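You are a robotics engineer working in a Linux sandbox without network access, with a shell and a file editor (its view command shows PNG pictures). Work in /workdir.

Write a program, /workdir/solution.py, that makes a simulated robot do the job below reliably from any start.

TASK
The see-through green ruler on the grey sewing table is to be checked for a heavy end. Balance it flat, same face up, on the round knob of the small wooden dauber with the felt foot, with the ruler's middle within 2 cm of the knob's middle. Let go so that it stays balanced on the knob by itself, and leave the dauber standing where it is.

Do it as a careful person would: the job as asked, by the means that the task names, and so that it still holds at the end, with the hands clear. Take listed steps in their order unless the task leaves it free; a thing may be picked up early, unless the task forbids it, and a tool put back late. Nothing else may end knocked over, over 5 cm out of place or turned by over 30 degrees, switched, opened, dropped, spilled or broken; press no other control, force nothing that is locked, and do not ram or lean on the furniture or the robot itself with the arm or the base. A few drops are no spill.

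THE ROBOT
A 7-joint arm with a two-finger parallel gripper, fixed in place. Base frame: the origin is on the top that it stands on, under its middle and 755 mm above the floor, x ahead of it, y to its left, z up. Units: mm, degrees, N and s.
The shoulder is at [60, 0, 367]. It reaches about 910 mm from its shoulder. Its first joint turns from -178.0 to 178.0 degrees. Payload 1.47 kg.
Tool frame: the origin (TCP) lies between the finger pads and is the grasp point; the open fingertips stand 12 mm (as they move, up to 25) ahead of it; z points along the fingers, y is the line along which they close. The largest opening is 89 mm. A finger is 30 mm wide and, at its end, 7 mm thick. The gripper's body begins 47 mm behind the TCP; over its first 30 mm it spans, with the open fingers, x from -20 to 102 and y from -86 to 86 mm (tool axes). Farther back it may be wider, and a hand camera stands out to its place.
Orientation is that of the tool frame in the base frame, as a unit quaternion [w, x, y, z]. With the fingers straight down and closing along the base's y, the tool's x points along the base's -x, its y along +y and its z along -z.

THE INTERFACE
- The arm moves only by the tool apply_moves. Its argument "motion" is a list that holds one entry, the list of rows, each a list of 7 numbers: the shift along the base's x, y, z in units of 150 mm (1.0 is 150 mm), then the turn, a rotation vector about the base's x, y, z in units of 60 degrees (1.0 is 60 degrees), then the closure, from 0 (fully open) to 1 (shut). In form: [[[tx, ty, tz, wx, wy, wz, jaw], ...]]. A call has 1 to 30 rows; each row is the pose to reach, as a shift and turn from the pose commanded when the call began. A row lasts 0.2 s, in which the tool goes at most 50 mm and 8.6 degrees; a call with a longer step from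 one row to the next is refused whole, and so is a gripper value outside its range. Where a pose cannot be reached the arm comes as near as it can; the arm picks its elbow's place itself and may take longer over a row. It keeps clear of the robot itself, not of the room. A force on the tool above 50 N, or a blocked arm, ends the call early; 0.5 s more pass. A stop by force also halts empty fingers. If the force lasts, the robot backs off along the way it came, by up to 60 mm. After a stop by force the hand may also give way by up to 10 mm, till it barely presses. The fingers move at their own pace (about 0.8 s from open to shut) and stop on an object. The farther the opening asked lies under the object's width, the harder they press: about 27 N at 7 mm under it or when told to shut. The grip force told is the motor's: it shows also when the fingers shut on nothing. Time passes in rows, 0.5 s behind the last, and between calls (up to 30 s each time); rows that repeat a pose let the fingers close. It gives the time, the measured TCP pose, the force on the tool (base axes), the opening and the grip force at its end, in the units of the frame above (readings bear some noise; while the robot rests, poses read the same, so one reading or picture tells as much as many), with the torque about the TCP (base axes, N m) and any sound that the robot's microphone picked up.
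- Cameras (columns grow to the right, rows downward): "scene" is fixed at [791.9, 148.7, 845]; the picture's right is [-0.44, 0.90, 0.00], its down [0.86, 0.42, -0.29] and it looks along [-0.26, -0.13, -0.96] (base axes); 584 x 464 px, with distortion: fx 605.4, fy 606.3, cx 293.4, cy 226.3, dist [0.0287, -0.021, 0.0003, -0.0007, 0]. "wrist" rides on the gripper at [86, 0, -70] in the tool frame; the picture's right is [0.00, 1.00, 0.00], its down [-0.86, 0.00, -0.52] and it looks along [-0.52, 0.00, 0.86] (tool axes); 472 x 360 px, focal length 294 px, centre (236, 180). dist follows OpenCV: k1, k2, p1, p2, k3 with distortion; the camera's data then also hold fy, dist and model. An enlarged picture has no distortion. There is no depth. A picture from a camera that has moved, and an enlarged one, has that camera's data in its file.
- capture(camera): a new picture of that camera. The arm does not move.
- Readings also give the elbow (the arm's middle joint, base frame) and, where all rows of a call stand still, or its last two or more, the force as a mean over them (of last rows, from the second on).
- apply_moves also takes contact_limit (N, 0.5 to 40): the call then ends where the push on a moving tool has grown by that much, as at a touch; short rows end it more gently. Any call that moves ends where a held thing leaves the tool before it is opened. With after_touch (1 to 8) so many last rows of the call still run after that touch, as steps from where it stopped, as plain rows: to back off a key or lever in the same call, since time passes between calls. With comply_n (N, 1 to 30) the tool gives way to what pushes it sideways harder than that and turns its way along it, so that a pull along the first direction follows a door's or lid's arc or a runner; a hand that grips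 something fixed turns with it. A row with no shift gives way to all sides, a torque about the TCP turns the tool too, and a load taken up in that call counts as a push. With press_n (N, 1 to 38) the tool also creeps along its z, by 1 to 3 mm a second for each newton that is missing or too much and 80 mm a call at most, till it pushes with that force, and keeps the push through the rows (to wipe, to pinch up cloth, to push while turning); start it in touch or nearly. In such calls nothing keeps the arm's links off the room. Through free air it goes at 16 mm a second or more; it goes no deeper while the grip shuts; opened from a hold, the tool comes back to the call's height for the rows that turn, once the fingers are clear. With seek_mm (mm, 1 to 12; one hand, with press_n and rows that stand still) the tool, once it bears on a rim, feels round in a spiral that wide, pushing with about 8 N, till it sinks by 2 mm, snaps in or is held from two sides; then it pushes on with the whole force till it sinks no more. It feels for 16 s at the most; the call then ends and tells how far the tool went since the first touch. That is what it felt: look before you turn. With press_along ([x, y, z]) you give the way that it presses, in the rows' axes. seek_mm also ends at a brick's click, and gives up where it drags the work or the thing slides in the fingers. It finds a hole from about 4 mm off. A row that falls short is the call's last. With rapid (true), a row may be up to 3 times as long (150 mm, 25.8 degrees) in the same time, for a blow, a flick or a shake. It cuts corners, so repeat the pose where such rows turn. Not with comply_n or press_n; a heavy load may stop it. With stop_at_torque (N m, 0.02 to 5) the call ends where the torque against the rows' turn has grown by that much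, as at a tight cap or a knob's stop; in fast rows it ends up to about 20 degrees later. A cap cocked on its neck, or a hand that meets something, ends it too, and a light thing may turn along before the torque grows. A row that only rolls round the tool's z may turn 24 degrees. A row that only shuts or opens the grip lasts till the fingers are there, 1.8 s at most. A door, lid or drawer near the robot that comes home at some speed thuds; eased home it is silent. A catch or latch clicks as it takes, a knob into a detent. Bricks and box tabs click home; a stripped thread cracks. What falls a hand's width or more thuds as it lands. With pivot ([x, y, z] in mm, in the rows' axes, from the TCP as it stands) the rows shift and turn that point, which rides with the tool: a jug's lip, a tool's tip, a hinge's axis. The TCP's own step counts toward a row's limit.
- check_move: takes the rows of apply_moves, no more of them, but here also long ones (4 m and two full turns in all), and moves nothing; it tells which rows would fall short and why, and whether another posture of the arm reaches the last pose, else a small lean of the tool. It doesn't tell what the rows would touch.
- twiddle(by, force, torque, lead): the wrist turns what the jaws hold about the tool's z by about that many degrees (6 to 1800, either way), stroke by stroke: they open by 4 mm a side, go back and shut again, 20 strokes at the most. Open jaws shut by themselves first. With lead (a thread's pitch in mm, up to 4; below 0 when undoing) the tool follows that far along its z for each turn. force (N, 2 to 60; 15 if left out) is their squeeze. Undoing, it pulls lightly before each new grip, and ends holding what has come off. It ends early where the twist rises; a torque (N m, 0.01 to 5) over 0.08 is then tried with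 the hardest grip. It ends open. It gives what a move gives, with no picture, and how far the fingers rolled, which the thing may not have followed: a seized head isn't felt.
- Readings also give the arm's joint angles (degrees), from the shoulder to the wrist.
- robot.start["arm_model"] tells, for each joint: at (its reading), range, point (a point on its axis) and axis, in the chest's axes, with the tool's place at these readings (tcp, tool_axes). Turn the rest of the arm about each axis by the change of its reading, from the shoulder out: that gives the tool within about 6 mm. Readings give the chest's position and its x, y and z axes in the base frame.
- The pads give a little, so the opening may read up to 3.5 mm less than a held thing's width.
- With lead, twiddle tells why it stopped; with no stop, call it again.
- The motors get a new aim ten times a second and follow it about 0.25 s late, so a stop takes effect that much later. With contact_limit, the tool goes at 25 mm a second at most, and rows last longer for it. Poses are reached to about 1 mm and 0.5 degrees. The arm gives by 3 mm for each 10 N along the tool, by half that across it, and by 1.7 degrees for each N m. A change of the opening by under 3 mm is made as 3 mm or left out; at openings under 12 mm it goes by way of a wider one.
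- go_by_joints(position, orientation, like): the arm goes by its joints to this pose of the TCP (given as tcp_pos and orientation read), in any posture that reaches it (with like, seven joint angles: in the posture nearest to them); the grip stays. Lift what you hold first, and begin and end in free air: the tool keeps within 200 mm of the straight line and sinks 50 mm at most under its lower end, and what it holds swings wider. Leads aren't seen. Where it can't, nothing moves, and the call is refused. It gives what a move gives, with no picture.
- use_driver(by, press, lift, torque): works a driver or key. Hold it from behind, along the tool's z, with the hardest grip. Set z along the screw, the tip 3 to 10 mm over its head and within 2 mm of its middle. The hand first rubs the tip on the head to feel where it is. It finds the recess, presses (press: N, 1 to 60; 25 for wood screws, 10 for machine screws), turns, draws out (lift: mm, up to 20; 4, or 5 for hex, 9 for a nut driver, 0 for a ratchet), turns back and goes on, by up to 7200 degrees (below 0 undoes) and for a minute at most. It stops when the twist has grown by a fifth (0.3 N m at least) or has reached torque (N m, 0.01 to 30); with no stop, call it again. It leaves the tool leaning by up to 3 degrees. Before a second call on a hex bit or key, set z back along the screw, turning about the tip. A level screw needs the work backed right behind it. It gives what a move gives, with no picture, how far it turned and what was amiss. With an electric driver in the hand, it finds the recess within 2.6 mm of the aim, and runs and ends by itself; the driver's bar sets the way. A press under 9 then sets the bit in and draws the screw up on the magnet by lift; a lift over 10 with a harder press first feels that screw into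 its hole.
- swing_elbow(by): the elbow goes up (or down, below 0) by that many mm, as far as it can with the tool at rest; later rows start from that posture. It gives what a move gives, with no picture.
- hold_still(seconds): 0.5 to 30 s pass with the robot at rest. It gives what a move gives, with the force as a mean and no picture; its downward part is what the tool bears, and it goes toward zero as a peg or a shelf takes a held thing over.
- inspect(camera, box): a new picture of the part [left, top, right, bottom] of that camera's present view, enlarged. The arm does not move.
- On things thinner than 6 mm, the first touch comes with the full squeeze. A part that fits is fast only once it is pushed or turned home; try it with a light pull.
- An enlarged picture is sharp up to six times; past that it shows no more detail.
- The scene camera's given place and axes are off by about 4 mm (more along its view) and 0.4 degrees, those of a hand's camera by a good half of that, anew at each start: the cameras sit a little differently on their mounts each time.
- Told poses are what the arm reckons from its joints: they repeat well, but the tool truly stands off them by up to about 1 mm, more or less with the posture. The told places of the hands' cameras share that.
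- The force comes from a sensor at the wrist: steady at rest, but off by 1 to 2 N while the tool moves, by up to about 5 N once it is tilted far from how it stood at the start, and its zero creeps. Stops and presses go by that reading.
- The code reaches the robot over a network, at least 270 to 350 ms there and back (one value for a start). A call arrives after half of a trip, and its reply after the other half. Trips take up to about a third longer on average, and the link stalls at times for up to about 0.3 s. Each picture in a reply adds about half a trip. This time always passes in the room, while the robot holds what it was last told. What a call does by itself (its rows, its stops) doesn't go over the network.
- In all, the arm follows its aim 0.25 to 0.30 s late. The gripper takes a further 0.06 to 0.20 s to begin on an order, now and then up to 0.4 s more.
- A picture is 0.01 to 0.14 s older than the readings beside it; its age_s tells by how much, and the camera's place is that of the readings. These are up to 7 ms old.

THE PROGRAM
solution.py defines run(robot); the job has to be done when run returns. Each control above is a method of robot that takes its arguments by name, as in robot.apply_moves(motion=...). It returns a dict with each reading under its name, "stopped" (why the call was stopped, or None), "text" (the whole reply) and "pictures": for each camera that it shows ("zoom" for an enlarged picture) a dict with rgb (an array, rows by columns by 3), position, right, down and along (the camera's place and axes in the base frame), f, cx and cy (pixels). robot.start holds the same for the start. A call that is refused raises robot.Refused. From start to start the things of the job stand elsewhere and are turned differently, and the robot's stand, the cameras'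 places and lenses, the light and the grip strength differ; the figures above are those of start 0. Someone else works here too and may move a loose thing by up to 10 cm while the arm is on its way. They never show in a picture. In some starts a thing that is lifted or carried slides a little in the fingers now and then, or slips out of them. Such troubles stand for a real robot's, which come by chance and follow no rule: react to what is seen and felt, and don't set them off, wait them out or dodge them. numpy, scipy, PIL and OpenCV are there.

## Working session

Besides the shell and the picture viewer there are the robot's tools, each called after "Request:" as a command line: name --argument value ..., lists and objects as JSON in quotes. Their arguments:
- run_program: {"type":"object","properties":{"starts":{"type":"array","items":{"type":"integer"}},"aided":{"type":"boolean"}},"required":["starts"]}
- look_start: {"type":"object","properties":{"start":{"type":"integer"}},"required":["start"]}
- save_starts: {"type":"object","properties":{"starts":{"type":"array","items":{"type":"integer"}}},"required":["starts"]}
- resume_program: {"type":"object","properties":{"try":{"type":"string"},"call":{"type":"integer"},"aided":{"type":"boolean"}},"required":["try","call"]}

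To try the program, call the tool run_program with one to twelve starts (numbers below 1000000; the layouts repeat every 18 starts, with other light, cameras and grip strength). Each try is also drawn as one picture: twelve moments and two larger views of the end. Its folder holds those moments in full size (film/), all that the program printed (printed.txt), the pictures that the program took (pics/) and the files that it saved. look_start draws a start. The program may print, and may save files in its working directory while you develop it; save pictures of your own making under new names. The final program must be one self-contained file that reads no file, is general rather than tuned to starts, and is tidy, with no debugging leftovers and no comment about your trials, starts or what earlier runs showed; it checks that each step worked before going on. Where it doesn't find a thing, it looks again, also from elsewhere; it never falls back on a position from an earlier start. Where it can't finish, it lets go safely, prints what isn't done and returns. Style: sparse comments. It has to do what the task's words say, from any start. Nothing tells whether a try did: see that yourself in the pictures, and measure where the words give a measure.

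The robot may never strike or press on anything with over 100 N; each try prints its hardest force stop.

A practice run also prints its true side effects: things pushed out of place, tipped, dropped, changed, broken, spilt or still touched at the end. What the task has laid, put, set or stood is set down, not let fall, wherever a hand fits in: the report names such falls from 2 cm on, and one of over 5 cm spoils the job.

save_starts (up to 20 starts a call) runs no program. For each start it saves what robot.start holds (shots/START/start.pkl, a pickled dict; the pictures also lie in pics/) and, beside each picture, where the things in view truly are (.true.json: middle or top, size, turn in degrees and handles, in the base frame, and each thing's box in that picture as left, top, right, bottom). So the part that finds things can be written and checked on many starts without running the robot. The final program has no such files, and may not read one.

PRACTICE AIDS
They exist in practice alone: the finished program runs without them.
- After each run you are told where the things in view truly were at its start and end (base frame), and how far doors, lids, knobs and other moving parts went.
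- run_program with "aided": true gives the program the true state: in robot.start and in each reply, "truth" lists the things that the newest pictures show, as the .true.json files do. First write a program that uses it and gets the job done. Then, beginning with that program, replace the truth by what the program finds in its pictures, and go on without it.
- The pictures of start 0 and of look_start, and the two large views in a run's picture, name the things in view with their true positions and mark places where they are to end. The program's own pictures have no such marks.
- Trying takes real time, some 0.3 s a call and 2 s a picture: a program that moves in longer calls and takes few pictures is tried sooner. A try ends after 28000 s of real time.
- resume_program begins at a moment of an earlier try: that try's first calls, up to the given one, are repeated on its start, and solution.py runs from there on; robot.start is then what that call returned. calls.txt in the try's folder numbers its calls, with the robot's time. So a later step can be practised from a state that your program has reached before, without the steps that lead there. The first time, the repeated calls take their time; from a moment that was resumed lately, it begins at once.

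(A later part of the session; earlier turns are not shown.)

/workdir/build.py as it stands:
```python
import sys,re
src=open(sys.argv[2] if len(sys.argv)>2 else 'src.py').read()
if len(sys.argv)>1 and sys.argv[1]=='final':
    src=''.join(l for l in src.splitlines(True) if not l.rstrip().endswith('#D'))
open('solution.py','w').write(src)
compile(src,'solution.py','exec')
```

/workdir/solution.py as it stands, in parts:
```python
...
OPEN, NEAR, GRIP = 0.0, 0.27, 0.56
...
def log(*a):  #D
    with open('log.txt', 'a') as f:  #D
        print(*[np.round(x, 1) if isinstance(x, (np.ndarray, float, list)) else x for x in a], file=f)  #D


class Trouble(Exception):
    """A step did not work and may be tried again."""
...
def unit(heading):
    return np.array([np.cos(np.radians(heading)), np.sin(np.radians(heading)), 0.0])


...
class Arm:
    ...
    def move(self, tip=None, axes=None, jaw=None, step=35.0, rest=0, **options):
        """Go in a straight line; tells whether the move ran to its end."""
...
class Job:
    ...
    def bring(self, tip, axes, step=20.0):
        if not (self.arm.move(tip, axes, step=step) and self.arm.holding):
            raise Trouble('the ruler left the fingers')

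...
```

View /workdir/runs/017_start0/film.png

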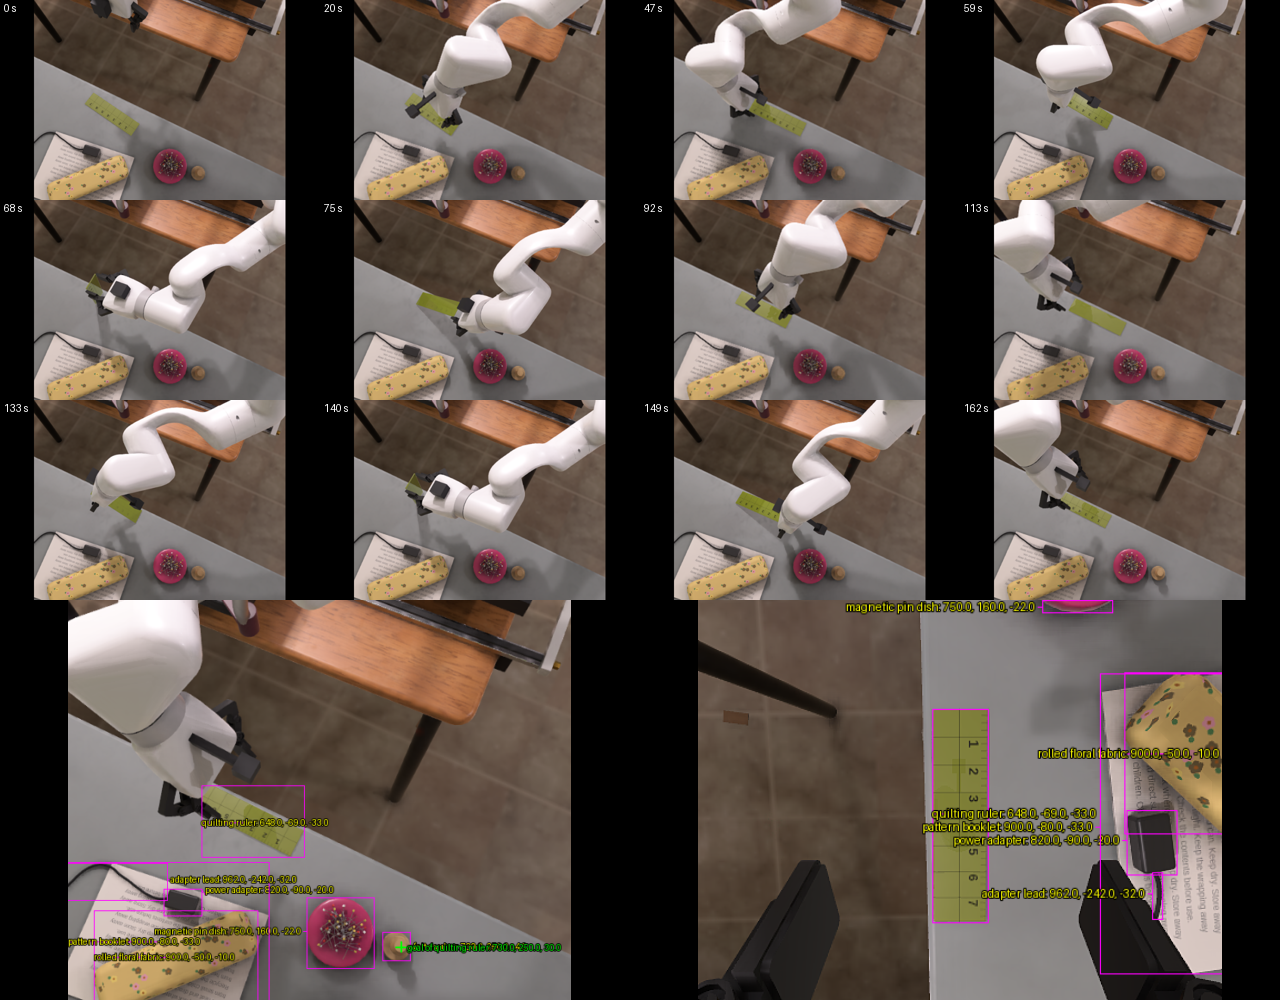

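```bash
cd /workdir && grep -v -E '^      print' runs/017_start5/log.txt | cut -c1-165 | grep -v -E '^   move.*w (64|88|89)' | sed -n '3,200p'
```

```text
   swing 11.5 [694.2 -40.3  81.5] err [-0.2 -0.3 -0.2] F [ 1.   0.1 -0.3] w 89.0 el [277. 165. 486.] q [ 46.  60. -52. 102.  69.  27. -15.]  
sight [689.9 -86.5 -33.2] 82.3 2.3 [16 20] [10  9] 1.0
SLIDE to ([701.0, 45.0, -33.0], 90)
      lies_at 14 0 1470
   move 25.3 [695.8  94.5 -34.2] err [ 1.8 -1.  -0.3] F [ 1.  -1.7  6.2] w 65.6 el [280. 195. 416.] q [ 48.  73. -39.  91.  72.  17. -11.]  
sight [702.1  41.9 -32.9] 89.9 0.9 [20 20] [10 10] 1.0
   swing 33.2 [702.1  41.9  82.1] err [-0.3 -1.  -0.4] F [-0.2  0.9 -0.5] w 89.0 el [327. 103. 449.] q [  30.   68.  -57.   75.   79.   81. -128.]  
sight [703.3  36.3 -32.6] 89.7 0.6 [20 20] [10 10] 1.0
GRIP
   swing 36.4 [702.9 -51.7  82.4] err [-0.2  0.4 -0.4] F [-0.6  1.   0. ] w 89.0 el [345.  54. 435.] q [  20.   71.  -59.   69.   79.   87. -133.]  
sight [703.2  36.3 -33.1] 89.8 0.2 [13 13] [ 0 10] 1.0
   move 50.6 [703.6 -51.8 -35.6] err [0.4 0.1 0.8] F [1.1 0.6 1.9] w 49.9 el [355.  37. 370.] q [  15.   83.  -53.   62.   84.   78. -134.]  
TURN OVER
   move 52.3 [704.  -62.4  21.1] err [-1.2 -0.7 -0.6] F [ 0.3  0.4 -0.3] w 49.9 el [340.  94. 403.] q [  28.   78.  -61.   72.   75.   73. -129.]  
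   angle 16 ([704.0, 26.0, -2.0], -90.0, 16, [-31.0, 26.0])
   move 54.5 [704.  -73.   69.9] err [ 0.8  0.9 -0.2] F [ 0.   0.1 -0.7] w 49.9 el [320. 139. 406.] q [  38.   79.  -70.   76.   68.   70. -122.]  
   angle 32 ([705.0, 7.0, 23.0], -90.0, 32, [-31.0, 77.0])
   move 57.0 [704.  -83.7 109.9] err [-0.1 -0.3  0.5] F [ 0.4 -0.5 -0.3] w 38.7 el [304. 170. 389.] q [  45.   84.  -78.   77.   60.   69. -115.] stopped in row 4: t
   angle 48 ([708.0, -38.0, -33.0], -87.0, 0, [-35.0, -31.0])
   move 58.8 [703.9 -84.  141.9] err [-0.5  0.  -0.2] F [ 0.4 -0.5 -0.4] w 38.7 el [302. 170. 405.] q [  45.   81.  -79.   77.   57.   71. -115.]  
sight [707.1 -40.7 -31.5] 93.2 0.1 [9 9] [ 0 10] 1.0
   swing 64.4 [707.1 -40.7  83.5] err [-0.1  0.1 -0.1] F [ 0.2  0.5 -0.2] w 88.3 el [346.  52. 433.] q [  19.   72.  -58.   67.   78.   87. -134.]  
sight [706.9 -41.2 -32.7] 93.2 0.6 [20 20] [10 10] 1.0
SLIDE to ([701.0, 45.0, -33.0], 90)
   swing 69.6 [701.9 -41.5  84.3] err [ 0.5 -0.4  0.2] F [ 0.9  0.4 -0.7] w 88.3 el [284. 168. 468.] q [ 46.  65. -61. 100.  92.  44. -60.]  
      lies_at 4 0 1484
   move 81.2 [695.8  44.6 -34.2] err [ 1.4 -2.2 -0.4] F [ 1.2 -1.5  5.8] w 65.3 el [286. 190. 405.] q [ 48.  76. -48.  92. 100.  30. -55.]  
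sight [699.7  48.  -32.8] 90.8 0.2 [20 20] [10 10] 1.0
   swing 88.3 [699.7  48.   82.2] err [ 0.4 -0.8 -0.6] F [-0.2  0.6 -0.1] w 88.3 el [325. 106. 452.] q [  31.   68.  -56.   76.   79.   81. -128.]  
sight [701.5  43.5 -33. ] 90.8 0.6 [20 20] [10 10] 1.0
GRIP
   swing 91.4 [702.7 -44.4  82. ] err [ 0.4  0.  -0.8] F [ 0.3  0.7 -0.1] w 88.3 el [344.  57. 436.] q [  20.   71.  -59.   70.   79.   86. -133.]  
sight [701.2  44.  -32.9] 90.8 0.3 [13 13] [ 0 10] 1.0
   move 105.8 [702.2 -44.5 -35.5] err [ 0.4 -0.2  0.8] F [0.6 1.2 2.2] w 49.9 el [355.  40. 372.] q [  16.   83.  -52.   62.   83.   78. -135.]  
TURN OVER
   move 107.5 [702.6 -55.3  21.1] err [-0.8 -0.7 -0.3] F [-0.2  0.2  0. ] w 39.7 el [338.  99. 406.] q [  28.   77.  -60.   73.   75.   72. -128.] stopped in row 4: 
   angle 16 ([703.0, 40.0, -33.0], -90.0, 0, [-35.0, -31.0])
   move 110.0 [701.9 -56.  142.1] err [ 0.  -0.2 -0.1] F [ 0.1  0.4 -0.1] w 39.7 el [322. 100. 466.] q [  31.   66.  -66.   74.   67.   81. -126.]  
sight [701.8  36.2 -33.1] 89.8 0.1 [14 14] [ 0 10] 1.0
   swing 114.2 [701.8  36.2  81.9] err [-0.1 -0.1 -0. ] F [ 0.3  0.9 -0.3] w 89.0 el [328. 100. 449.] q [  29.   68.  -57.   75.   79.   82. -128.]  
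sight [701.6  36.6 -32.8] 89.8 0.5 [20 20] [10 10] 1.0
GRIP
   swing 117.5 [701.2 -51.4  82.2] err [-0.1 -0.5 -0.3] F [-0.1  0.7 -0.8] w 89.0 el [345.  55. 435.] q [  20.   72.  -60.   70.   80.   87. -133.]  
sight [701.5  36.9 -33. ] 89.8 0.3 [13 13] [ 0 10] 1.0
   move 131.9 [701.4 -52.  -35.6] err [ 0.2 -0.1  0.9] F [0.9 1.3 2.4] w 49.9 el [355.  40. 372.] q [  16.   83.  -53.   63.   84.   78. -135.]  
TURN OVER
   move 133.6 [701.6 -62.7  21.2] err [-1.4 -0.8 -0.7] F [0.  1.  0.1] w 38.7 el [339.  97. 405.] q [  28.   78.  -61.   73.   76.   73. -130.] stopped in row 4: the
   angle 16 ([698.0, 27.0, -33.0], -92.0, 0, [-35.0, -31.0])
   move 136.1 [700.2 -63.5 142. ] err [-0.4  0.2 -0.3] F [ 0.2  0.6 -0.5] w 38.7 el [323.  99. 464.] q [  31.   67.  -67.   75.   68.   82. -127.]  
sight [697.2  22.6 -33. ] 88.3 0.1 [14 15] [ 0 10] 1.0
   swing 140.6 [697.2  22.6  82. ] err [ 0.1 -0.1 -0.5] F [-0.3  1.6 -0.3] w 89.0 el [328.  99. 451.] q [  29.   68.  -58.   77.   80.   82. -129.]  
sight [696.8  23.2 -32.6] 88.2 0.6 [20 20] [10 10] 1.0
SLIDE to ([701.0, 45.0, -33.0], 90)
   swing 145.1 [691.8  23.4  84.4] err [-0.2  0.6  0.1] F [ 1.   0.5 -0.5] w 89.0 el [263. 172. 501.] q [ 49.  57. -51. 104.  81.  30. -46.]  
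      lies_at 9 0 1480
   move 156.7 [695.8  44.6 -34.2] err [ 1.4 -1.  -0.1] F [ 1.  -1.6  4.8] w 65.3 el [298. 169. 426.] q [ 42.  71. -39.  92.  94.  22. -55.]  
sight [699.6  47.5 -32.8] 89.3 0.2 [20 20] [10 10] 1.0
   swing 164.5 [699.6  47.5  82.2] err [0.7 0.5 0.3] F [0.  1.4 0.1] w 89.0 el [324. 107. 453.] q [  31.   67.  -57.   77.   79.   80. -127.]  
sight [701.2  43.5 -32.8] 89.3 0.5 [20 20] [10 10] 1.0
GRIP
   swing 168.1 [700.1 -44.5  82.2] err [ 0.1 -1.2  0.1] F [-0.1  1.1  0.1] w 89.0 el [342.  61. 439.] q [  21.   71.  -59.   72.   80.   86. -133.]  
sight [701.   43.5 -33. ] 89.3 0.3 [13 13] [ 0 10] 1.0
   move 182.2 [700.  -44.4 -35.3] err [ 0.4 -0.2  0.4] F [0.4 0.7 2.2] w 49.9 el [354.  45. 375.] q [  17.   82.  -53.   64.   84.   78. -135.]  
TURN OVER
   move 184.0 [700.4 -55.3  20.9] err [-0.1 -0.   0. ] F [ 0.3  0.9 -0.3] w 49.9 el [337. 101. 407.] q [  29.   77.  -61.   74.   75.   72. -129.]  
   angle 16 ([701.0, 33.0, -4.0], -91.0, 17, [-35.0, 26.0])
   move 186.2 [700.4 -66.   69.7] err [-0.3 -0.1 -0.2] F [ 0.5  0.3 -0.6] w 49.9 el [316. 145. 409.] q [  39.   78.  -70.   78.   68.   69. -122.]  
   angle 32 ([701.0, 12.0, 21.0], -91.0, 33, [-35.0, 77.0])
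   move 188.5 [700.4 -76.6 109.8] err [-0.4  0.  -0.3] F [ 0.5 -0.5 -0.4] w 49.9 el [299. 175. 390.] q [  46.   83.  -78.   78.   59.   69. -114.]  
   angle 48 ([701.0, -15.0, 42.0], -91.0, 49, [-35.0, 118.0])
   move 190.7 [700.4 -87.3 139.1] err [ 0.6  0.2 -0.1] F [ 0.2 -0.8 -0.9] w 49.9 el [288. 192. 365.] q [  50.   89.  -82.   77.   50.   68. -107.]  
   angle 64 ([702.0, -46.0, 57.0], -91.0, 64, [-34.0, 148.0])
   move 193.0 [700.4 -98.  155.3] err [0.5 0.1 0.8] F [ 0.5 -1.6 -1.5] w 49.9 el [281. 194. 324.] q [ 52.  98. -88.  73.  43.  70. -99.]  
   angle 80 ([701.0, -80.0, 65.0], -92.0, 80, [-34.0, 164.0])
   move 195.2 [700.4 -85.  157.1] err [-1.2  0.3 -1. ] F [ 0.2 -2.1 -1.4] w 49.9 el [277. 189. 292.] q [ 52. 104. -89.  66.  30.  73. -88.]  
   angle 96 ([700.0, -93.0, 65.0], 95.0, 96, [-35.0, 165.0])
   move 197.5 [700.4 -34.2 139.4] err [1.3 1.8 2.5] F [ 0.5 -1.2  1.8] w 49.9 el [292. 171. 291.] q [ 47. 104. -84.  48.  18.  84. -77.]  
   angle 112 ([702.0, -67.0, 58.0], 91.0, 113, [-35.0, 150.0])
   move 199.7 [700.4  11.1 113.3] err [-1.3 -1.9 -2.3] F [ 0.5 -2.   0. ] w 49.9 el [285. 193. 339.] q [ 50.  93. -75.  57.  28.  77. -82.]  
   angle 128 ([699.0, -48.0, 42.0], 90.0, 130, [-35.0, 120.0])
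   move 202.0 [700.4  47.5  75.6] err [0.2 0.1 0.1] F [ 0.5 -0.4  0.3] w 49.9 el [284. 196. 373.] q [ 51.  85. -68.  64.  40.  70. -89.]  
   angle 144 ([701.0, -26.0, 25.0], 90.0, 144, [-35.0, 85.0])
   move 204.4 [700.4  72.   29.4] err [ 0.5 -0.6  0.5] F [ 0.3 -0.1  0.5] w 49.9 el [295. 179. 402.] q [  46.   78.  -59.   71.   54.   63. -101.]  
   angle 160 ([701.0, -15.0, 2.0], 90.0, 159, [-35.0, 39.0])
   move 206.6 [700.4  82.9 -21.8] err [ 0.   0.4 -0.1] F [0.2 0.9 0.8] w 49.9 el [317. 146. 404.] q [  37.   76.  -48.   72.   65.   59. -113.]  
   angle 176 ([700.0, -12.0, -24.0], 90.0, 175, [-35.0, -13.0])
sight [698.8 -15.7 -32.3] 89.6 0.3 [20 20] [10 10] 1.0
   swing 215.2 [698.8 -15.7  82.7] err [ 0.5  0.9 -0.3] F [ 0.2  1.1 -0.1] w 89.0 el [337.  79. 443.] q [  25.   70.  -59.   74.   80.   85. -132.]  
sight [698.5 -14.9 -32.6] 89.7 0.4 [20 20] [10 10] 1.0
SLIDE to ([701.0, 45.0, -33.0], 90)
   swing 219.9 [693.5 -14.8  84.4] err [0.4 0.2 0.1] F [ 0.9  0.6 -1.3] w 89.0 el [273. 166. 492.] q [ 47.  59. -55. 103.  86.  35. -54.]  
      lies_at 7 0 1493
   move 231.3 [695.8  44.6 -33.9] err [ 2.1 -1.2 -0.7] F [ 0.  -0.8  6.4] w 65.3 el [294. 176. 419.] q [ 44.  72. -43.  92.  95.  26. -54.]  
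sight [699.6  48.2 -32.9] 89.5 0.1 [20 20] [10 10] 1.0
   swing 238.7 [699.6  48.2  82.1] err [ 0.2  0.4 -0.1] F [0.1 1.2 0.1] w 89.0 el [324. 108. 452.] q [  31.   68.  -57.   77.   79.   81. -128.]  
sight [701.4  43.9 -32.7] 89.5 0.5 [20 20] [10 10] 1.0
```

```bash
cd /workdir && cat > exp_drop.py <<'E'

OFFS = [16, 34, 24]
def _h(job, tip, axes, heading):
    if not OFFS: return
    d = OFFS.pop(0)
    job.bring(tip + d * unit(heading + 90), axes)
    job.arm.move(jaw=NEAR, rest=4)
    r = job.robot.capture(camera='scene')
    r2 = job.robot.capture(camera='wrist')
    log('DROP', d, [(t['name'][-6:], t['centre'], t['yaw'], t.get('tilt')) for t in r.get('truth', []) + r2.get('truth', []) if 'ruler' in t['name'] or 'dauber' in t['name']][:2])
    raise Trouble('experiment drop')
HOOK = _h
E
python3 build.py dev && cat exp_drop.py >> solution.py
```

```text
(no output)
```

Request:
run_program --starts '[0,7,15]' --aided true

```text
start 0: the program crashed; ended at 52 s after 27 calls; force stops 0; side effects: green ruler tipped; green ruler was dropped, not set down; picture: runs/018_start0/film.png
truly, at the start (base frame, mm): quilting ruler middle [680.0, -95.0, -33.0], turned -98.0 degrees; felt dauber middle [730.0, 250.0, -4.0], turned -90.0 degrees; power adapter middle [820.0, -90.0, -20.0], turned -80.0 degrees
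truly, at the end (base frame, mm): quilting ruler middle [673.0, 261.0, -33.0], turned -101.0 degrees; felt dauber middle [740.0, 247.0, -4.0], turned -90.0 degrees; magnetic pin dish middle [750.0, 160.0, -22.0], turned -90.0 degrees; clip tin middle [910.0, 250.0, 0.0], turned -78.0 degrees; rolled floral fabric middle [900.0, -50.0, -10.0], turned -42.0 degrees; power adapter middle [820.0, -90.0, -20.0], turned -80.0 degrees; pattern booklet middle [900.0, -80.0, -33.0], turned -82.0 degrees
Traceback (most recent call last):
  File "solution.py", line 764, in run
    job.run()
    ~~~~~~~^^
  File "solution.py", line 445, in run
    self.advance(self.inspect(ruler))
    ~~~~~~~~~~~~^^^^^^^^^^^^^^^^^^^^^
  File "solution.py", line 460, in advance
    self.place()
    ~~~~~~~~~~^^
  File "solution.py", line 691, in place
    if HOOK: HOOK(self, tip, axes, heading)  #D
             ~~~~^^^^^^^^^^^^^^^^^^^^^^^^^^
  File "solution.py", line 778, in _h
    log('DROP', d, [(t['name'][-6:], t['centre'], t['yaw'], t.get('tilt')) for t in r.get('truth', []) + r2.get('truth', []) if 'ruler' in t['name'] or 'dauber' in t['name']][:2])
    ~~~^^^^^^^^^^^^^^^^^^^^^^^^^^^^^^^^^^^^^^^^^^^^^^^^^^^^^^^^^^^^^^^^^^^^^^^^^^^^^^^^^^^^^^^^^^^^^^^^^^^^^^^^^^^^^^^^^^^^^^^^^^^^^^^^^^^^^^^^^^^^^^^^^^^^^^^^^^^^^^^^^^^^^^^^^^^^
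  File "solution.py", line 23, in log
    print(*[np.round(x, 1) if isinstance(x, (np.ndarray, float, list)) else x for x in a], file=f)  #D
            ~~~~~~~~^^^^^^
ValueError: setting an array element with a sequence. The requested array has an inhomogeneous shape after 2 dimensions. The detected shape was (2, 4) + inhomogeneous part.

start 7: the program crashed; ended at 71 s after 37 calls; force stops 0; side effects: green ruler tipped; green ruler was dropped, not set down; picture: runs/018_start7/film.png
truly, at the start (base frame, mm): quilting ruler middle [763.0, -178.0, -33.0], turned -98.0 degrees; felt dauber middle [780.0, 250.0, -4.0], turned -90.0 degrees; magnetic pin dish middle [800.0, 160.0, -22.0], turned -90.0 degrees; quilting frame back left clamp tab middle [293.0, -241.0, 175.0], turned to -0.0 degrees (shut 0.0, open 70.0); quilting frame back left machine clamp middle [293.0, -250.0, 154.0], slid to 0.0 (shut 0.0, open 50.0); power adapter middle [870.0, -90.0, -20.0], turned -80.0 degrees
truly, at the end (base frame, mm): quilting ruler middle [732.0, 277.0, -33.0], turned -117.0 degrees; felt dauber middle [780.0, 250.0, -4.0], turned -90.0 degrees; magnetic pin dish middle [800.0, 160.0, -22.0], turned -90.0 degrees; clip tin middle [960.0, 250.0, 0.0], turned -78.0 degrees; thread spool middle [970.0, 200.0, 58.0], turned 25.0 degrees; open tin of leather balm middle [900.0, 500.0, -26.0], turned -90.0 degrees; quilt clip middle [1085.0, 225.0, -25.0], turned -104.0 degrees; rolled floral fabric middle [950.0, -50.0, -10.0], turned -42.0 degrees; power adapter middle [870.0, -90.0, -20.0], turned -80.0 degrees; clip box middle [1130.0, 200.0, -5.0], turned -85.0 degrees; pattern booklet middle [950.0, -80.0, -33.0], turned -82.0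 degrees
truly, parts that move: quilting frame back left clamp tab turns from 0 (shut) to 70 (open) degrees: -0 at the start, -0 to -0 on the way, -0 at the end; quilting frame back left machine clamp slides from 0 (shut) to 50 (open) mm: 0 at the start, 0 to 0 on the way, 0 at the end
Traceback (most recent call last):
  File "solution.py", line 764, in run
    job.run()
    ~~~~~~~^^
  File "solution.py", line 445, in run
    self.advance(self.inspect(ruler))
    ~~~~~~~~~~~~^^^^^^^^^^^^^^^^^^^^^
  File "solution.py", line 460, in advance
    self.place()
    ~~~~~~~~~~^^
  File "solution.py", line 691, in place
    if HOOK: HOOK(self, tip, axes, heading)  #D
             ~~~~^^^^^^^^^^^^^^^^^^^^^^^^^^
  File "solution.py", line 778, in _h
    log('DROP', d, [(t['name'][-6:], t['centre'], t['yaw'], t.get('tilt')) for t in r.get('truth', []) + r2.get('truth', []) if 'ruler' in t['name'] or 'dauber' in t['name']][:2])
    ~~~^^^^^^^^^^^^^^^^^^^^^^^^^^^^^^^^^^^^^^^^^^^^^^^^^^^^^^^^^^^^^^^^^^^^^^^^^^^^^^^^^^^^^^^^^^^^^^^^^^^^^^^^^^^^^^^^^^^^^^^^^^^^^^^^^^^^^^^^^^^^^^^^^^^^^^^^^^^^^^^^^^^^^^^^^^^^
  File "solution.py", line 23, in log
    print(*[np.round(x, 1) if isinstance(x, (np.ndarray, float, list)) else x for x in a], file=f)  #D
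            ~~~~~~~~^^^^^^
ValueError: setting an array element with a sequence. The requested array has an inhomogeneous shape after 2 dimensions. The detected shape was (2, 4) + inhomogeneous part.

start 15: the program crashed; ended at 71 s after 37 calls; force stops 0; side effects: green ruler tipped; picture: runs/018_start15/film.png
truly, at the start (base frame, mm): quilting ruler middle [711.0, -95.0, -33.0], turned -98.0 degrees; felt dauber middle [730.0, 200.0, -4.0], turned -90.0 degrees; power adapter middle [820.0, -140.0, -20.0], turned -80.0 degrees
truly, at the end (base frame, mm): quilting ruler middle [673.0, 211.0, -33.0], turned -101.0 degrees; felt dauber middle [736.0, 198.0, -4.0], turned -90.0 degrees; magnetic pin dish middle [750.0, 110.0, -22.0], turned -90.0 degrees; clip tin middle [910.0, 200.0, 0.0], turned -78.0 degrees; thread spool middle [920.0, 150.0, 58.0], turned 25.0 degrees; rolled floral fabric middle [900.0, -100.0, -10.0], turned -42.0 degrees; power adapter middle [820.0, -140.0, -20.0], turned -80.0 degrees; pattern booklet middle [900.0, -130.0, -33.0], turned -82.0 degrees; thread spool middle [1060.0, -5.0, 2.0], turned 175.0 degrees; thread stand middle [1075.0, 20.0, 120.0], turned -90.0 degrees
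Traceback (most recent call last):
  File "solution.py", line 764, in run
    job.run()
    ~~~~~~~^^
  File "solution.py", line 445, in run
    self.advance(self.inspect(ruler))
    ~~~~~~~~~~~~^^^^^^^^^^^^^^^^^^^^^
  File "solution.py", line 460, in advance
    self.place()
    ~~~~~~~~~~^^
  File "solution.py", line 691, in place
    if HOOK: HOOK(self, tip, axes, heading)  #D
             ~~~~^^^^^^^^^^^^^^^^^^^^^^^^^^
  File "solution.py", line 778, in _h
    log('DROP', d, [(t['name'][-6:], t['centre'], t['yaw'], t.get('tilt')) for t in r.get('truth', []) + r2.get('truth', []) if 'ruler' in t['name'] or 'dauber' in t['name']][:2])
    ~~~^^^^^^^^^^^^^^^^^^^^^^^^^^^^^^^^^^^^^^^^^^^^^^^^^^^^^^^^^^^^^^^^^^^^^^^^^^^^^^^^^^^^^^^^^^^^^^^^^^^^^^^^^^^^^^^^^^^^^^^^^^^^^^^^^^^^^^^^^^^^^^^^^^^^^^^^^^^^^^^^^^^^^^^^^^^^
  File "solution.py", line 23, in log
    print(*[np.round(x, 1) if isinstance(x, (np.ndarray, float, list)) else x for x in a], file=f)  #D
            ~~~~~~~~^^^^^^
ValueError: setting an array element with a sequence. The requested array has an inhomogeneous shape after 2 dimensions. The detected shape was (2, 4) + inhomogeneous part.
```

```bash
cd /workdir && sed -i "s/log('DROP', d, \[\(.*\)\]\[:2\])/log('DROP', d, str([\1][:2]))/" exp_drop.py && grep DROP exp_drop.py && python3 build.py dev && cat exp_drop.py >> solution.py
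```

```text
    log('DROP', d, str([(t['name'][-6:], t['centre'], t['yaw'], t.get('tilt')) for t in r.get('truth', []) + r2.get('truth', []) if 'ruler' in t['name'] or 'dauber' in t['name']][:2]))
```

Request:
run_program --starts '[0,7,15]' --aided true

```text
start 0: the program ran to its end; ended at 1001 s after 488 calls; force stops 0; side effects: green ruler was dropped, not set down; picture: runs/019_start0/film.png
truly, at the start (base frame, mm): quilting ruler middle [680.0, -95.0, -33.0], turned -98.0 degrees; felt dauber middle [730.0, 250.0, -4.0], turned -90.0 degrees; power adapter middle [820.0, -90.0, -20.0], turned -80.0 degrees
truly, at the end (base frame, mm): quilting ruler middle [680.0, 212.0, -33.0], turned 78.0 degrees; felt dauber middle [761.0, 241.0, -4.0], turned -67.0 degrees; magnetic pin dish middle [750.0, 160.0, -22.0], turned -90.0 degrees; clip tin middle [910.0, 250.0, 0.0], turned -78.0 degrees; power adapter middle [820.0, -90.0, -20.0], turned -80.0 degrees; rolled floral fabric middle [900.0, -50.0, -10.0], turned -42.0 degrees; pattern booklet middle [900.0, -80.0, -33.0], turned -82.0 degrees
Not done: the ruler is not balanced on the dauber as asked; it would not stay in the fingers or on the knob.

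start 7: the program ran to its end; ended at 616 s after 301 calls; force stops 0; side effects: none; picture: runs/019_start7/film.png
truly, at the start (base frame, mm): quilting ruler middle [763.0, -178.0, -33.0], turned -98.0 degrees; felt dauber middle [780.0, 250.0, -4.0], turned -90.0 degrees; magnetic pin dish middle [800.0, 160.0, -22.0], turned -90.0 degrees; quilting frame back left clamp tab middle [293.0, -241.0, 175.0], turned to -0.0 degrees (shut 0.0, open 70.0); quilting frame back left machine clamp middle [293.0, -250.0, 154.0], slid to 0.0 (shut 0.0, open 50.0); power adapter middle [870.0, -90.0, -20.0], turned -80.0 degrees
truly, at the end (base frame, mm): quilting ruler middle [805.0, 235.0, 29.0], turned -144.0 degrees; felt dauber middle [808.0, 237.0, -4.0], turned -108.0 degrees; thread spool middle [970.0, 200.0, 58.0], turned 25.0 degrees; magnetic pin dish middle [807.0, 157.0, -22.0], turned -88.0 degrees; clip tin middle [960.0, 250.0, 0.0], turned -78.0 degrees; quilt clip middle [1085.0, 225.0, -25.0], turned -104.0 degrees; open tin of leather balm middle [900.0, 500.0, -26.0], turned -90.0 degrees; quilt clip middle [1085.0, 180.0, -25.0], turned -77.0 degrees; rolled floral fabric middle [950.0, -50.0, -10.0], turned -42.0 degrees; clip box middle [1130.0, 200.0, -5.0], turned -85.0 degrees; power adapter middle [870.0, -90.0, -20.0], turned -80.0 degrees; pattern booklet middle [950.0, -80.0, -33.0], turned -82.0 degrees
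truly, parts that move: quilting frame back left clamp tab turns from 0 (shut) to 70 (open) degrees: -0 at the start, -0 to -0 on the way, -0 at the end; quilting frame back left machine clamp slides from 0 (shut) to 50 (open) mm: 0 at the start, 0 to 0 on the way, 0 at the end
Done: the ruler balances on the knob, 1 mm off its middle.

start 15: the program ran to its end; ended at 792 s after 417 calls; force stops 0; side effects: none; picture: runs/019_start15/film.png
truly, at the start (base frame, mm): quilting ruler middle [711.0, -95.0, -33.0], turned -98.0 degrees; felt dauber middle [730.0, 200.0, -4.0], turned -90.0 degrees; power adapter middle [820.0, -140.0, -20.0], turned -80.0 degrees
truly, at the end (base frame, mm): quilting ruler middle [741.0, 195.0, 29.0], turned -102.0 degrees; magnetic pin dish middle [763.0, 101.0, -22.0], turned -82.0 degrees; thread spool middle [920.0, 150.0, 58.0], turned 25.0 degrees; clip tin middle [910.0, 200.0, 0.0], turned -78.0 degrees; rolled floral fabric middle [900.0, -100.0, -10.0], turned -42.0 degrees; power adapter middle [820.0, -140.0, -20.0], turned -80.0 degrees; thread spool middle [1060.0, -5.0, 2.0], turned 175.0 degrees; pattern booklet middle [900.0, -130.0, -33.0], turned -82.0 degrees; thread stand middle [1075.0, 20.0, 120.0], turned -90.0 degrees
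truly, parts that move: white sewing machine foot lifter turns from 0 (shut) to 50 (open) degrees: 0.3 at the start, 0.3 to 0.3 on the way, 0.3 at the end
Done: the ruler balances on the knob, 1 mm off its middle.
```

```bash
cd /workdir; grep -v -E '^   (move|swing)|^      print|^      lies|^in hand \[ ?-?[0-1]\.[0-9]? +-?[0-1]\.[0-9]? +-?[0-1]\.[0-9]? ?\] [0-9.]+ [01]\.' runs/019_start0/log.txt | cut -c1-150 | awk '/^sight/{s=$0; next} {if (s!="") print s; s=""; print}' | head -120
```

```text
survey [728.7 248.4 -41.9] 0.9 Lane(edge=array([614.6708374 , 248.43136597, -41.90172877]), heading=np.float64(90.0), room=84) ruler [677.8 -95.4 -39.
sight [679.2 -96.4 -34.2] 82.0 0.5 [20 20] [10 10] 1.0
      fingers 0
GRIP
sight [679.6 -95.9 -34.4] 82.0 0.1 [16 16] [10  0] 1.0
PLACE [728.7 248.4 -36.4] 89.9 78.0
DROP 16 [(' ruler', [664.0, 261.0, -33.0], -106.0, 180), ('dauber', [734.0, 249.0, -4.0], -87.0, 0)]
TROUBLE experiment drop
sight [662.5 263.  -34.3] 74.3 0.2 [20 20] [10 10] 1.0
SLIDE to ([653.0, 263.0, -34.0], 90) ([653.0, -14.0, -34.0], 90)
sight [651.4 -18.3 -34.4] 80.4 0.6 [20 20] [10 10] 1.0
SLIDE to ([653.0, -14.0, -34.0], 90)
sight [651.5 -17.4 -34.4] 81.1 0.5 [20 20] [10 10] 1.0
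SLIDE to ([653.0, -14.0, -34.0], 90)
sight [648.8 -16.  -34.2] 82.3 0.6 [20 20] [10 10] 1.0
SLIDE to ([653.0, -14.0, -34.0], 90)
sight [651.2 -15.9 -34.3] 83.7 0.4 [20 20] [10 10] 1.0
SLIDE to ([653.0, -14.0, -34.0], 90)
sight [650.  -15.2 -34.3] 84.4 0.4 [20 20] [10 10] 1.0
GRIP
sight [650.6 -15.6 -34.5] 84.5 0.3 [13 13] [ 0 10] 1.0
TURN OVER
sight [642.1 -71.5 -34.8] 89.6 0.9 [20 20] [10 10] 1.0
      fingers 0
GRIP
sight [642.4 -71.1 -34.8] 89.6 0.3 [15 16] [10  0] 1.0
PLACE [732.2 248.4 -36.8] 89.8 78.0
DROP 34 [(' ruler', [691.0, 257.0, -33.0], 72.0, 0), ('dauber', [757.0, 243.0, -4.0], -67.0, 0)]
TROUBLE experiment drop
sight [688.7 258.7 -34.1] 72.0 0.3 [20 20] [10 10] 1.0
SLIDE to ([654.0, 219.0, -35.0], 78)
sight [655.  217.1 -34.4] 77.8 0.7 [20 20] [10 10] 1.0
      fingers 1
GRIP
sight [655.7 217.5 -34.6] 77.9 0.4 [16 16] [10  0] 1.0
PLACE [757.2 240.9 -36.6] 91.0 78.0
DROP 24 [(' ruler', [700.0, 255.0, -33.0], 43.0, 0), ('dauber', [761.0, 241.0, -4.0], -67.0, 0)]
TROUBLE experiment drop
sight [698.8 257.9 -34.3] 42.9 0.5 [20 20] [10 10] 1.0
SLIDE to ([679.0, 211.0, -35.0], 78)
sight [679.6 209.9 -34.3] 67.8 0.4 [20 20] [10 10] 1.0
      fingers 19
SLIDE to ([679.0, 211.0, -35.0], 78)
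sight [677.6 208.8 -34.4] 68.1 0.4 [20 20] [10 10] 1.0
      fingers 19
SLIDE to ([679.0, 211.0, -35.0], 78)
sight [680.  210.6 -33.9] 71.2 0.4 [20 20] [10 10] 1.0
      fingers 16
SLIDE to ([679.0, 211.0, -35.0], 78)
sight [680.3 210.6 -34.2] 72.0 0.3 [20 20] [10 10] 1.0
      fingers 16
SLIDE to ([679.0, 211.0, -35.0], 78)
sight [678.6 211.4 -34.3] 72.9 0.4 [19 20] [10 10] 1.0
      fingers 14
SLIDE to ([679.0, 211.0, -35.0], 78)
sight [679.4 211.9 -34.2] 73.9 0.4 [20 20] [10 10] 1.0
      fingers 14
SLIDE to ([679.0, 211.0, -35.0], 78)
sight [680.5 211.1 -34.2] 74.9 0.3 [20 20] [10 10] 1.0
      fingers 14
SLIDE to ([679.0, 211.0, -35.0], 78)
sight [680.  211.1 -34.5] 75.5 0.3 [20 20] [10 10] 1.0
      fingers 14
SLIDE to ([679.0, 211.0, -35.0], 78)
sight [679.6 211.1 -34.2] 75.9 0.4 [20 20] [10 10] 1.0
      fingers 14
SLIDE to ([679.0, 211.0, -35.0], 78)
sight [679.8 211.3 -34.2] 76.1 0.4 [20 20] [10 10] 1.0
      fingers 12
SLIDE to ([679.0, 211.0, -35.0], 78)
sight [679.2 211.3 -34.1] 76.4 0.4 [20 20] [10 10] 1.0
      fingers 12
SLIDE to ([679.0, 211.0, -35.0], 78)
sight [680.4 211.2 -34.3] 76.8 0.4 [20 20] [10 10] 1.0
      fingers 12
SLIDE to ([679.0, 211.0, -35.0], 78)
sight [679.8 210.8 -34.3] 76.8 0.5 [20 20] [10 10] 1.0
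      fingers 14
SLIDE to ([679.0, 211.0, -35.0], 78)
sight [680.3 211.2 -34.3] 77.2 0.4 [20 20] [10 10] 1.0
      fingers 12
SLIDE to ([679.0, 211.0, -35.0], 78)
sight [680.  211.2 -34.1] 77.6 0.5 [20 20] [10 10] 1.0
      fingers 12
SLIDE to ([679.0, 211.0, -35.0], 78)
sight [679.4 211.3 -34.1] 77.6 0.4 [20 20] [10 10] 1.0
      fingers 12
SLIDE to ([679.0, 211.0, -35.0], 78)
sight [679.6 211.3 -34.2] 77.7 0.5 [20 20] [10 10] 1.0
      fingers 12
SLIDE to ([679.0, 211.0, -35.0], 78)
sight [679.4 212.2 -34.3] 77.9 0.4 [20 20] [10 10] 1.0
      fingers 12
SLIDE to ([679.0, 211.0, -35.0], 78)
sight [679.1 212.3 -34. ] 77.8 0.5 [20 20] [10 10] 1.0
      fingers 12
SLIDE to ([679.0, 211.0, -35.0], 78)
sight [679.1 210.8 -34.3] 78.2 0.4 [20 20] [10 10] 1.0
      fingers 12
SLIDE to ([679.0, 211.0, -35.0], 78)
sight [679.5 212.2 -34.4] 78.1 0.4 [20 20] [10 10] 1.0
      fingers 12
SLIDE to ([679.0, 211.0, -35.0], 78)
sight [679.4 210.8 -34.2] 78.2 0.4 [20 20] [10 10] 1.0
      fingers 12
SLIDE to ([679.0, 211.0, -35.0], 78)
sight [680.7 211.6 -34.1] 78.3 0.5 [20 20] [10 10] 1.0
      fingers 12
SLIDE to ([679.0, 211.0, -35.0], 78)
sight [680.  211.8 -34.1] 78.3 0.4 [20 20] [10 10] 1.0
      fingers 12
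SLIDE to ([679.0, 211.0, -35.0], 78)
sight [678.6 211.4 -33.9] 78.1 0.5 [20 20] [10 10] 1.0
      fingers 12
SLIDE to ([679.0, 211.0, -35.0], 78)
sight [678.7 211.9 -34.2] 78.2 0.4 [20 20] [10 10] 1.0
      fingers 12
SLIDE to ([679.0, 211.0, -35.0], 78)
sight [680.3 211.6 -34.1] 78.3 0.4 [20 20] [10 10] 1.0
      fingers 12
```

```bash
cd /workdir && for s in 7 15; do echo == $s; grep -v -E '^   (move|swing)|^      print|^      lies|^in hand \[ ?-?[0-1]\.[0-9]? +-?[0-1]\.[0-9]? +-?[0-1]\.[0-9]? ?\] [0-9.]+ [01]\.' runs/019_start$s/log.txt | cut -c1-120 | awk '/^sight/{s=$0; next} {if (s!="") printf "%s | ", substr(s,7,32); s=""; print}' | head -90; done
```

```text
== 7
survey [776.4 249.7 -29.7] 0.8 Lane(edge=array([666.38897705, 249.6734314 , -29.73911471]), heading=np.float64(90.0), ro
[ 763.4 -176.6  -33.2] 82.5 1.4  | SLIDE to ([701.0, -25.0, -33.0], 90)
[700.9 -27.1 -33.1] 89.9 0.8 [20 |       fingers 0
GRIP
[700.4 -26.8 -32.7] 89.9 0.0 [15 | PLACE [777.9 250.7 -34.7] 89.9 66.0
DROP 16 [(' ruler', [706.0, 283.0, -33.0], -110.0, 180), ('dauber', [785.0, 248.0, -4.0], -92.0, 0)]
TROUBLE experiment drop
[706.4 284.6 -32.4] 70.4 0.6 [20 | SLIDE to ([701.0, 285.0, -33.0], 90) ([701.0, 48.0, -33.0], 90)
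[700.8  45.4 -32.9] 73.9 1.2 [20 | SLIDE to ([701.0, 48.0, -33.0], 90)
[699.5  46.9 -33. ] 75.8 1.0 [20 | SLIDE to ([701.0, 48.0, -33.0], 90)
[699.   46.8 -32.9] 76.6 1.1 [20 | SLIDE to ([701.0, 48.0, -33.0], 90)
[698.3  46.7 -32.8] 77.9 1.0 [20 | SLIDE to ([701.0, 48.0, -33.0], 90)
[700.4  46.3 -33.1] 80.1 0.9 [20 | SLIDE to ([701.0, 48.0, -33.0], 90)
[702.   45.6 -33. ] 81.8 0.7 [20 | SLIDE to ([701.0, 48.0, -33.0], 90)
[700.3  46.5 -33. ] 82.6 0.7 [20 | SLIDE to ([701.0, 48.0, -33.0], 90)
[699.6  46.5 -32.9] 83.4 0.7 [20 | SLIDE to ([701.0, 48.0, -33.0], 90)
[698.1  47.  -33.1] 83.9 0.7 [20 | SLIDE to ([701.0, 48.0, -33.0], 90)
[700.1  45.6 -32.9] 85.8 0.6 [20 | GRIP
[699.7  45.6 -32.4] 85.9 0.2 [13 | TURN OVER
[693.8  -8.8 -33.3] 90.7 1.0 [20 |       fingers 0
GRIP
[693.2  -8.9 -32.8] 90.7 0.3 [15 | PLACE [782.4 249.2 -34.8] 89.7 60.0
DROP 34 [(' ruler', [760.0, 261.0, -33.0], 62.0, 0), ('dauber', [807.0, 237.0, -4.0], -109.0, 0)]
TROUBLE experiment drop
[760.1 262.1 -32.9] 61.9 0.3 [20 | SLIDE to ([705.0, 220.0, -33.0], 78)
[704.5 220.  -33.1] 75.6 1.2 [20 |       fingers 0
GRIP
[704.1 220.  -32.9] 75.7 0.1 [15 | in hand [-0.6  1.6  2.2] 75.7 0.4 [14 14] [10  0] 1.0
PLACE [806.9 237.2 -34.9] 91.9 60.0
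DROP 24 [(' ruler', [748.0, 273.0, -33.0], 63.0, 180), ('dauber', [808.0, 237.0, -4.0], -108.0, 0)]
TROUBLE experiment drop
[748.4 273.5 -32.7] 62.9 0.1 [20 | SLIDE to ([701.0, 273.0, -33.0], 90) ([701.0, 48.0, -33.0], 90)
[701.2  48.6 -32.8] 83.7 0.7 [20 | SLIDE to ([701.0, 48.0, -33.0], 90)
[700.7  48.2 -33. ] 83.9 0.7 [20 | SLIDE to ([701.0, 48.0, -33.0], 90)
[699.1  48.9 -32.9] 84.7 0.7 [20 | GRIP
[698.3  48.4 -32.6] 84.7 0.8 [13 | TURN OVER
[690.6  -5.6 -33.3] 90.5 0.9 [20 |       fingers 0
GRIP
[690.2  -5.2 -32.4] 90.5 0.6 [15 | PLACE [805.9 237.7 -34.4] 91.4 36.0
set True [-0.7 -0.6 -0.7] 62.3
== 15
survey [732.9 196.7 -41.4] 0.9 Lane(edge=array([616.87695312, 196.6889801 , -41.38401391]), heading=np.float64(90.0), ro
[707.7 -95.5 -35.9] 82.3 1.2 [20 | SLIDE to ([655.0, -93.0, -36.0], 90)
[660.2 -95.9 -35.6] 90.3 0.7 [20 |       fingers 0
GRIP
[660.3 -95.7 -35.2] 90.3 0.2 [16 | in hand [ 2.6 -0.  -0.4] 90.3 0.1 [15 15] [10  0] 1.0
in hand [ 2.2 -0.4 -0.9] 78.3 0.1 [15 15] [10  0] 1.0
TROUBLE the ruler left the fingers
[669.7 166.5 -35.7] 76.5 0.1 [20 | SLIDE to ([655.0, 167.0, -35.0], 78)
[662.7 164.3 -35.4] 76.0 0.7 [20 |       fingers 3
SLIDE to ([655.0, 167.0, -35.0], 78)
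[654.1 166.9 -35.7] 77.9 0.9 [20 |       fingers 0
GRIP
[654.2 166.9 -35.5] 78.0 0.1 [16 | in hand [ 2.5 -0.2  0.1] 77.7 0.4 [15 15] [10  0] 1.0
in hand [ 2.3  0.1 -0.3] 77.7 0.2 [15 15] [10  0] 1.0
in hand [2.2 0.3 0.6] 77.6 0.9 [15 15] [10  0] 1.0
PLACE [730.4 196.7 -37.5] 89.7 78.0
DROP 16 [(' ruler', [657.0, 212.0, -33.0], -111.0, 180), ('dauber', [735.0, 199.0, -4.0], -86.0, 0)]
TROUBLE experiment drop
[653.9 210.9 -35.3] 68.7 0.3 [20 | SLIDE to ([655.0, 211.0, -35.0], 90) ([655.0, -20.0, -35.0], 90)
[657.9 -22.6 -35.4] 72.5 0.9 [20 | SLIDE to ([655.0, -20.0, -35.0], 90)
[653.8 -20.8 -35.3] 75.9 0.7 [20 | SLIDE to ([655.0, -20.0, -35.0], 90)
[652.6 -21.4 -35.5] 77.9 0.7 [20 | SLIDE to ([655.0, -20.0, -35.0], 90)
[652.6 -21.2 -35.5] 78.8 0.6 [20 | SLIDE to ([655.0, -20.0, -35.0], 90)
[653.7 -21.  -35.3] 80.8 0.7 [20 | SLIDE to ([655.0, -20.0, -35.0], 90)
[652.1 -21.1 -35.2] 81.9 0.5 [20 | SLIDE to ([655.0, -20.0, -35.0], 90)
[652.1 -21.3 -35.2] 82.2 0.5 [20 | SLIDE to ([655.0, -20.0, -35.0], 90)
[651.8 -21.8 -35.2] 83.0 0.6 [20 | SLIDE to ([655.0, -20.0, -35.0], 90)
[651.9 -21.4 -35.4] 83.4 0.5 [20 | SLIDE to ([655.0, -20.0, -35.0], 90)
[656.2 -20.9 -35.3] 85.6 0.6 [20 | GRIP
[655.8 -21.  -35.4] 85.6 0.2 [13 | TURN OVER
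[651.  -80.4 -35.4] 89.3 0.7 [20 |       fingers 0
GRIP
[ 663.6 -180.5  -34.1] 89.3 1.5  | TROUBLE the ruler has moved
[ 658.1 -176.   -35.9] 89.5 1.2  | SLIDE to ([655.0, -93.0, -35.0], 90)
[660.4 -96.2 -35.6] 89.2 0.7 [20 |       fingers 0
GRIP
[660.1 -95.8 -35.3] 89.2 0.3 [16 | in hand [ 2.4  0.1 -0.3] 89.3 0.2 [15 15] [10  0] 1.0
TROUBLE the ruler left the fingers
[652.1  37.6 -35.3] 89.7 0.6 [20 |       fingers 0
GRIP
[651.9  37.6 -35.1] 89.7 0.1 [16 | in hand [ 2.5  0.5 -0.4] 89.8 0.1 [15 15] [10  0] 1.0
in hand [ 2.4 -0.6 -0.3] 78.7 0.1 [14 15] [10  0] 1.0
in hand [2.4 0.4 0.3] 78.5 0.7 [15 15] [10  0] 1.0
PLACE [737.9 194.2 -37.1] 90.0 78.0
DROP 34 [(' ruler', [696.0, 205.0, -33.0], 81.0, 0), ('dauber', [742.0, 196.0, -4.0], -80.0, 0)]
TROUBLE experiment drop
[692.7 203.3 -35.3] 81.5 0.1 [20 | SLIDE to ([660.0, 165.0, -35.0], 78)
[666.5 162.4 -35.4] 78.8 0.6 [20 |       fingers 0
GRIP
[666.2 162.6 -35.5] 78.9 0.2 [14 | in hand [ 2.8  0.5 -0.3] 78.8 0.1 [15 15] [10  0] 1.0
in hand [ 2.6  0.4 -1. ] 78.3 0.4 [15 15] [10  0] 1.0
in hand [2.8 0.7 0.2] 78.2 1.1 [15 15] [10  0] 1.0
PLACE [743.9 192.7 -37.5] 90.0 78.0
DROP 24 [(' ruler', [674.0, 214.0, -33.0], 76.0, 180), ('dauber', [742.0, 196.0, -4.0], -80.0, 0)]
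TROUBLE experiment drop
[670.9 212.7 -35.6] 76.0 0.1 [20 | SLIDE to ([655.0, 213.0, -35.0], 90) ([655.0, -20.0, -35.0], 90)
[658.4 -21.5 -35.4] 84.7 0.6 [20 | GRIP
[658.1 -21.5 -35.2] 84.8 0.2 [13 | TURN OVER
[651.4 -42.  -35.4] 90.1 0.5 [20 | SLIDE to ([655.0, -20.0, -35.0], 90)
[655.2 -22.1 -35.4] 90.1 0.6 [20 | GRIP
[654.8 -22.  -35.4] 90.1 0.3 [13 | TURN OVER
[ 666.  -127.3  -35.8] 99.0 1.0  | SLIDE to ([655.0, -20.0, -35.0], 90)
[662.6 -23.8 -35.3] 90.3 0.5 [20 | GRIP
[662.7 -23.6 -35.5] 90.4 0.3 [13 | TURN OVER
[663.6 -83.  -35.4] 89.3 0.7 [20 |       fingers 0
GRIP
[663.5 -82.7 -35.3] 89.3 0.2 [16 | in hand [2.3 0.7 0.6] 89.4 0.3 [15 15] [10  0] 1.0
TROUBLE the ruler left the fingers
[662.7 -24.4 -35.2] 90.5 0.7 [20 |       fingers 0
GRIP
[662.8 -24.2 -35.3] 90.5 0.2 [16 | in hand [ 2.6  0.8 -0.3] 90.6 0.3 [15 15] [10  0] 1.0
in hand [ 2.5  0.7 -0.3] 78.1 0.1 [15 15] [10  0] 1.0
in hand [ 2.2  0.9 -0.5] 78.0 0.6 [15 15] [10  0] 1.0
PLACE [742.9 192.7 -37.3] 89.5 78.0
in hand [ 2.8  1.7 -0.6] 78.0 0.3 [15 15] [10  0] 1.0
in hand [ 2.6  0.8 -0.2] 78.0 0.3 [15 15] [10  0] 1.0
set True [ 0.2 -0.3 -0.2] 62.1
```

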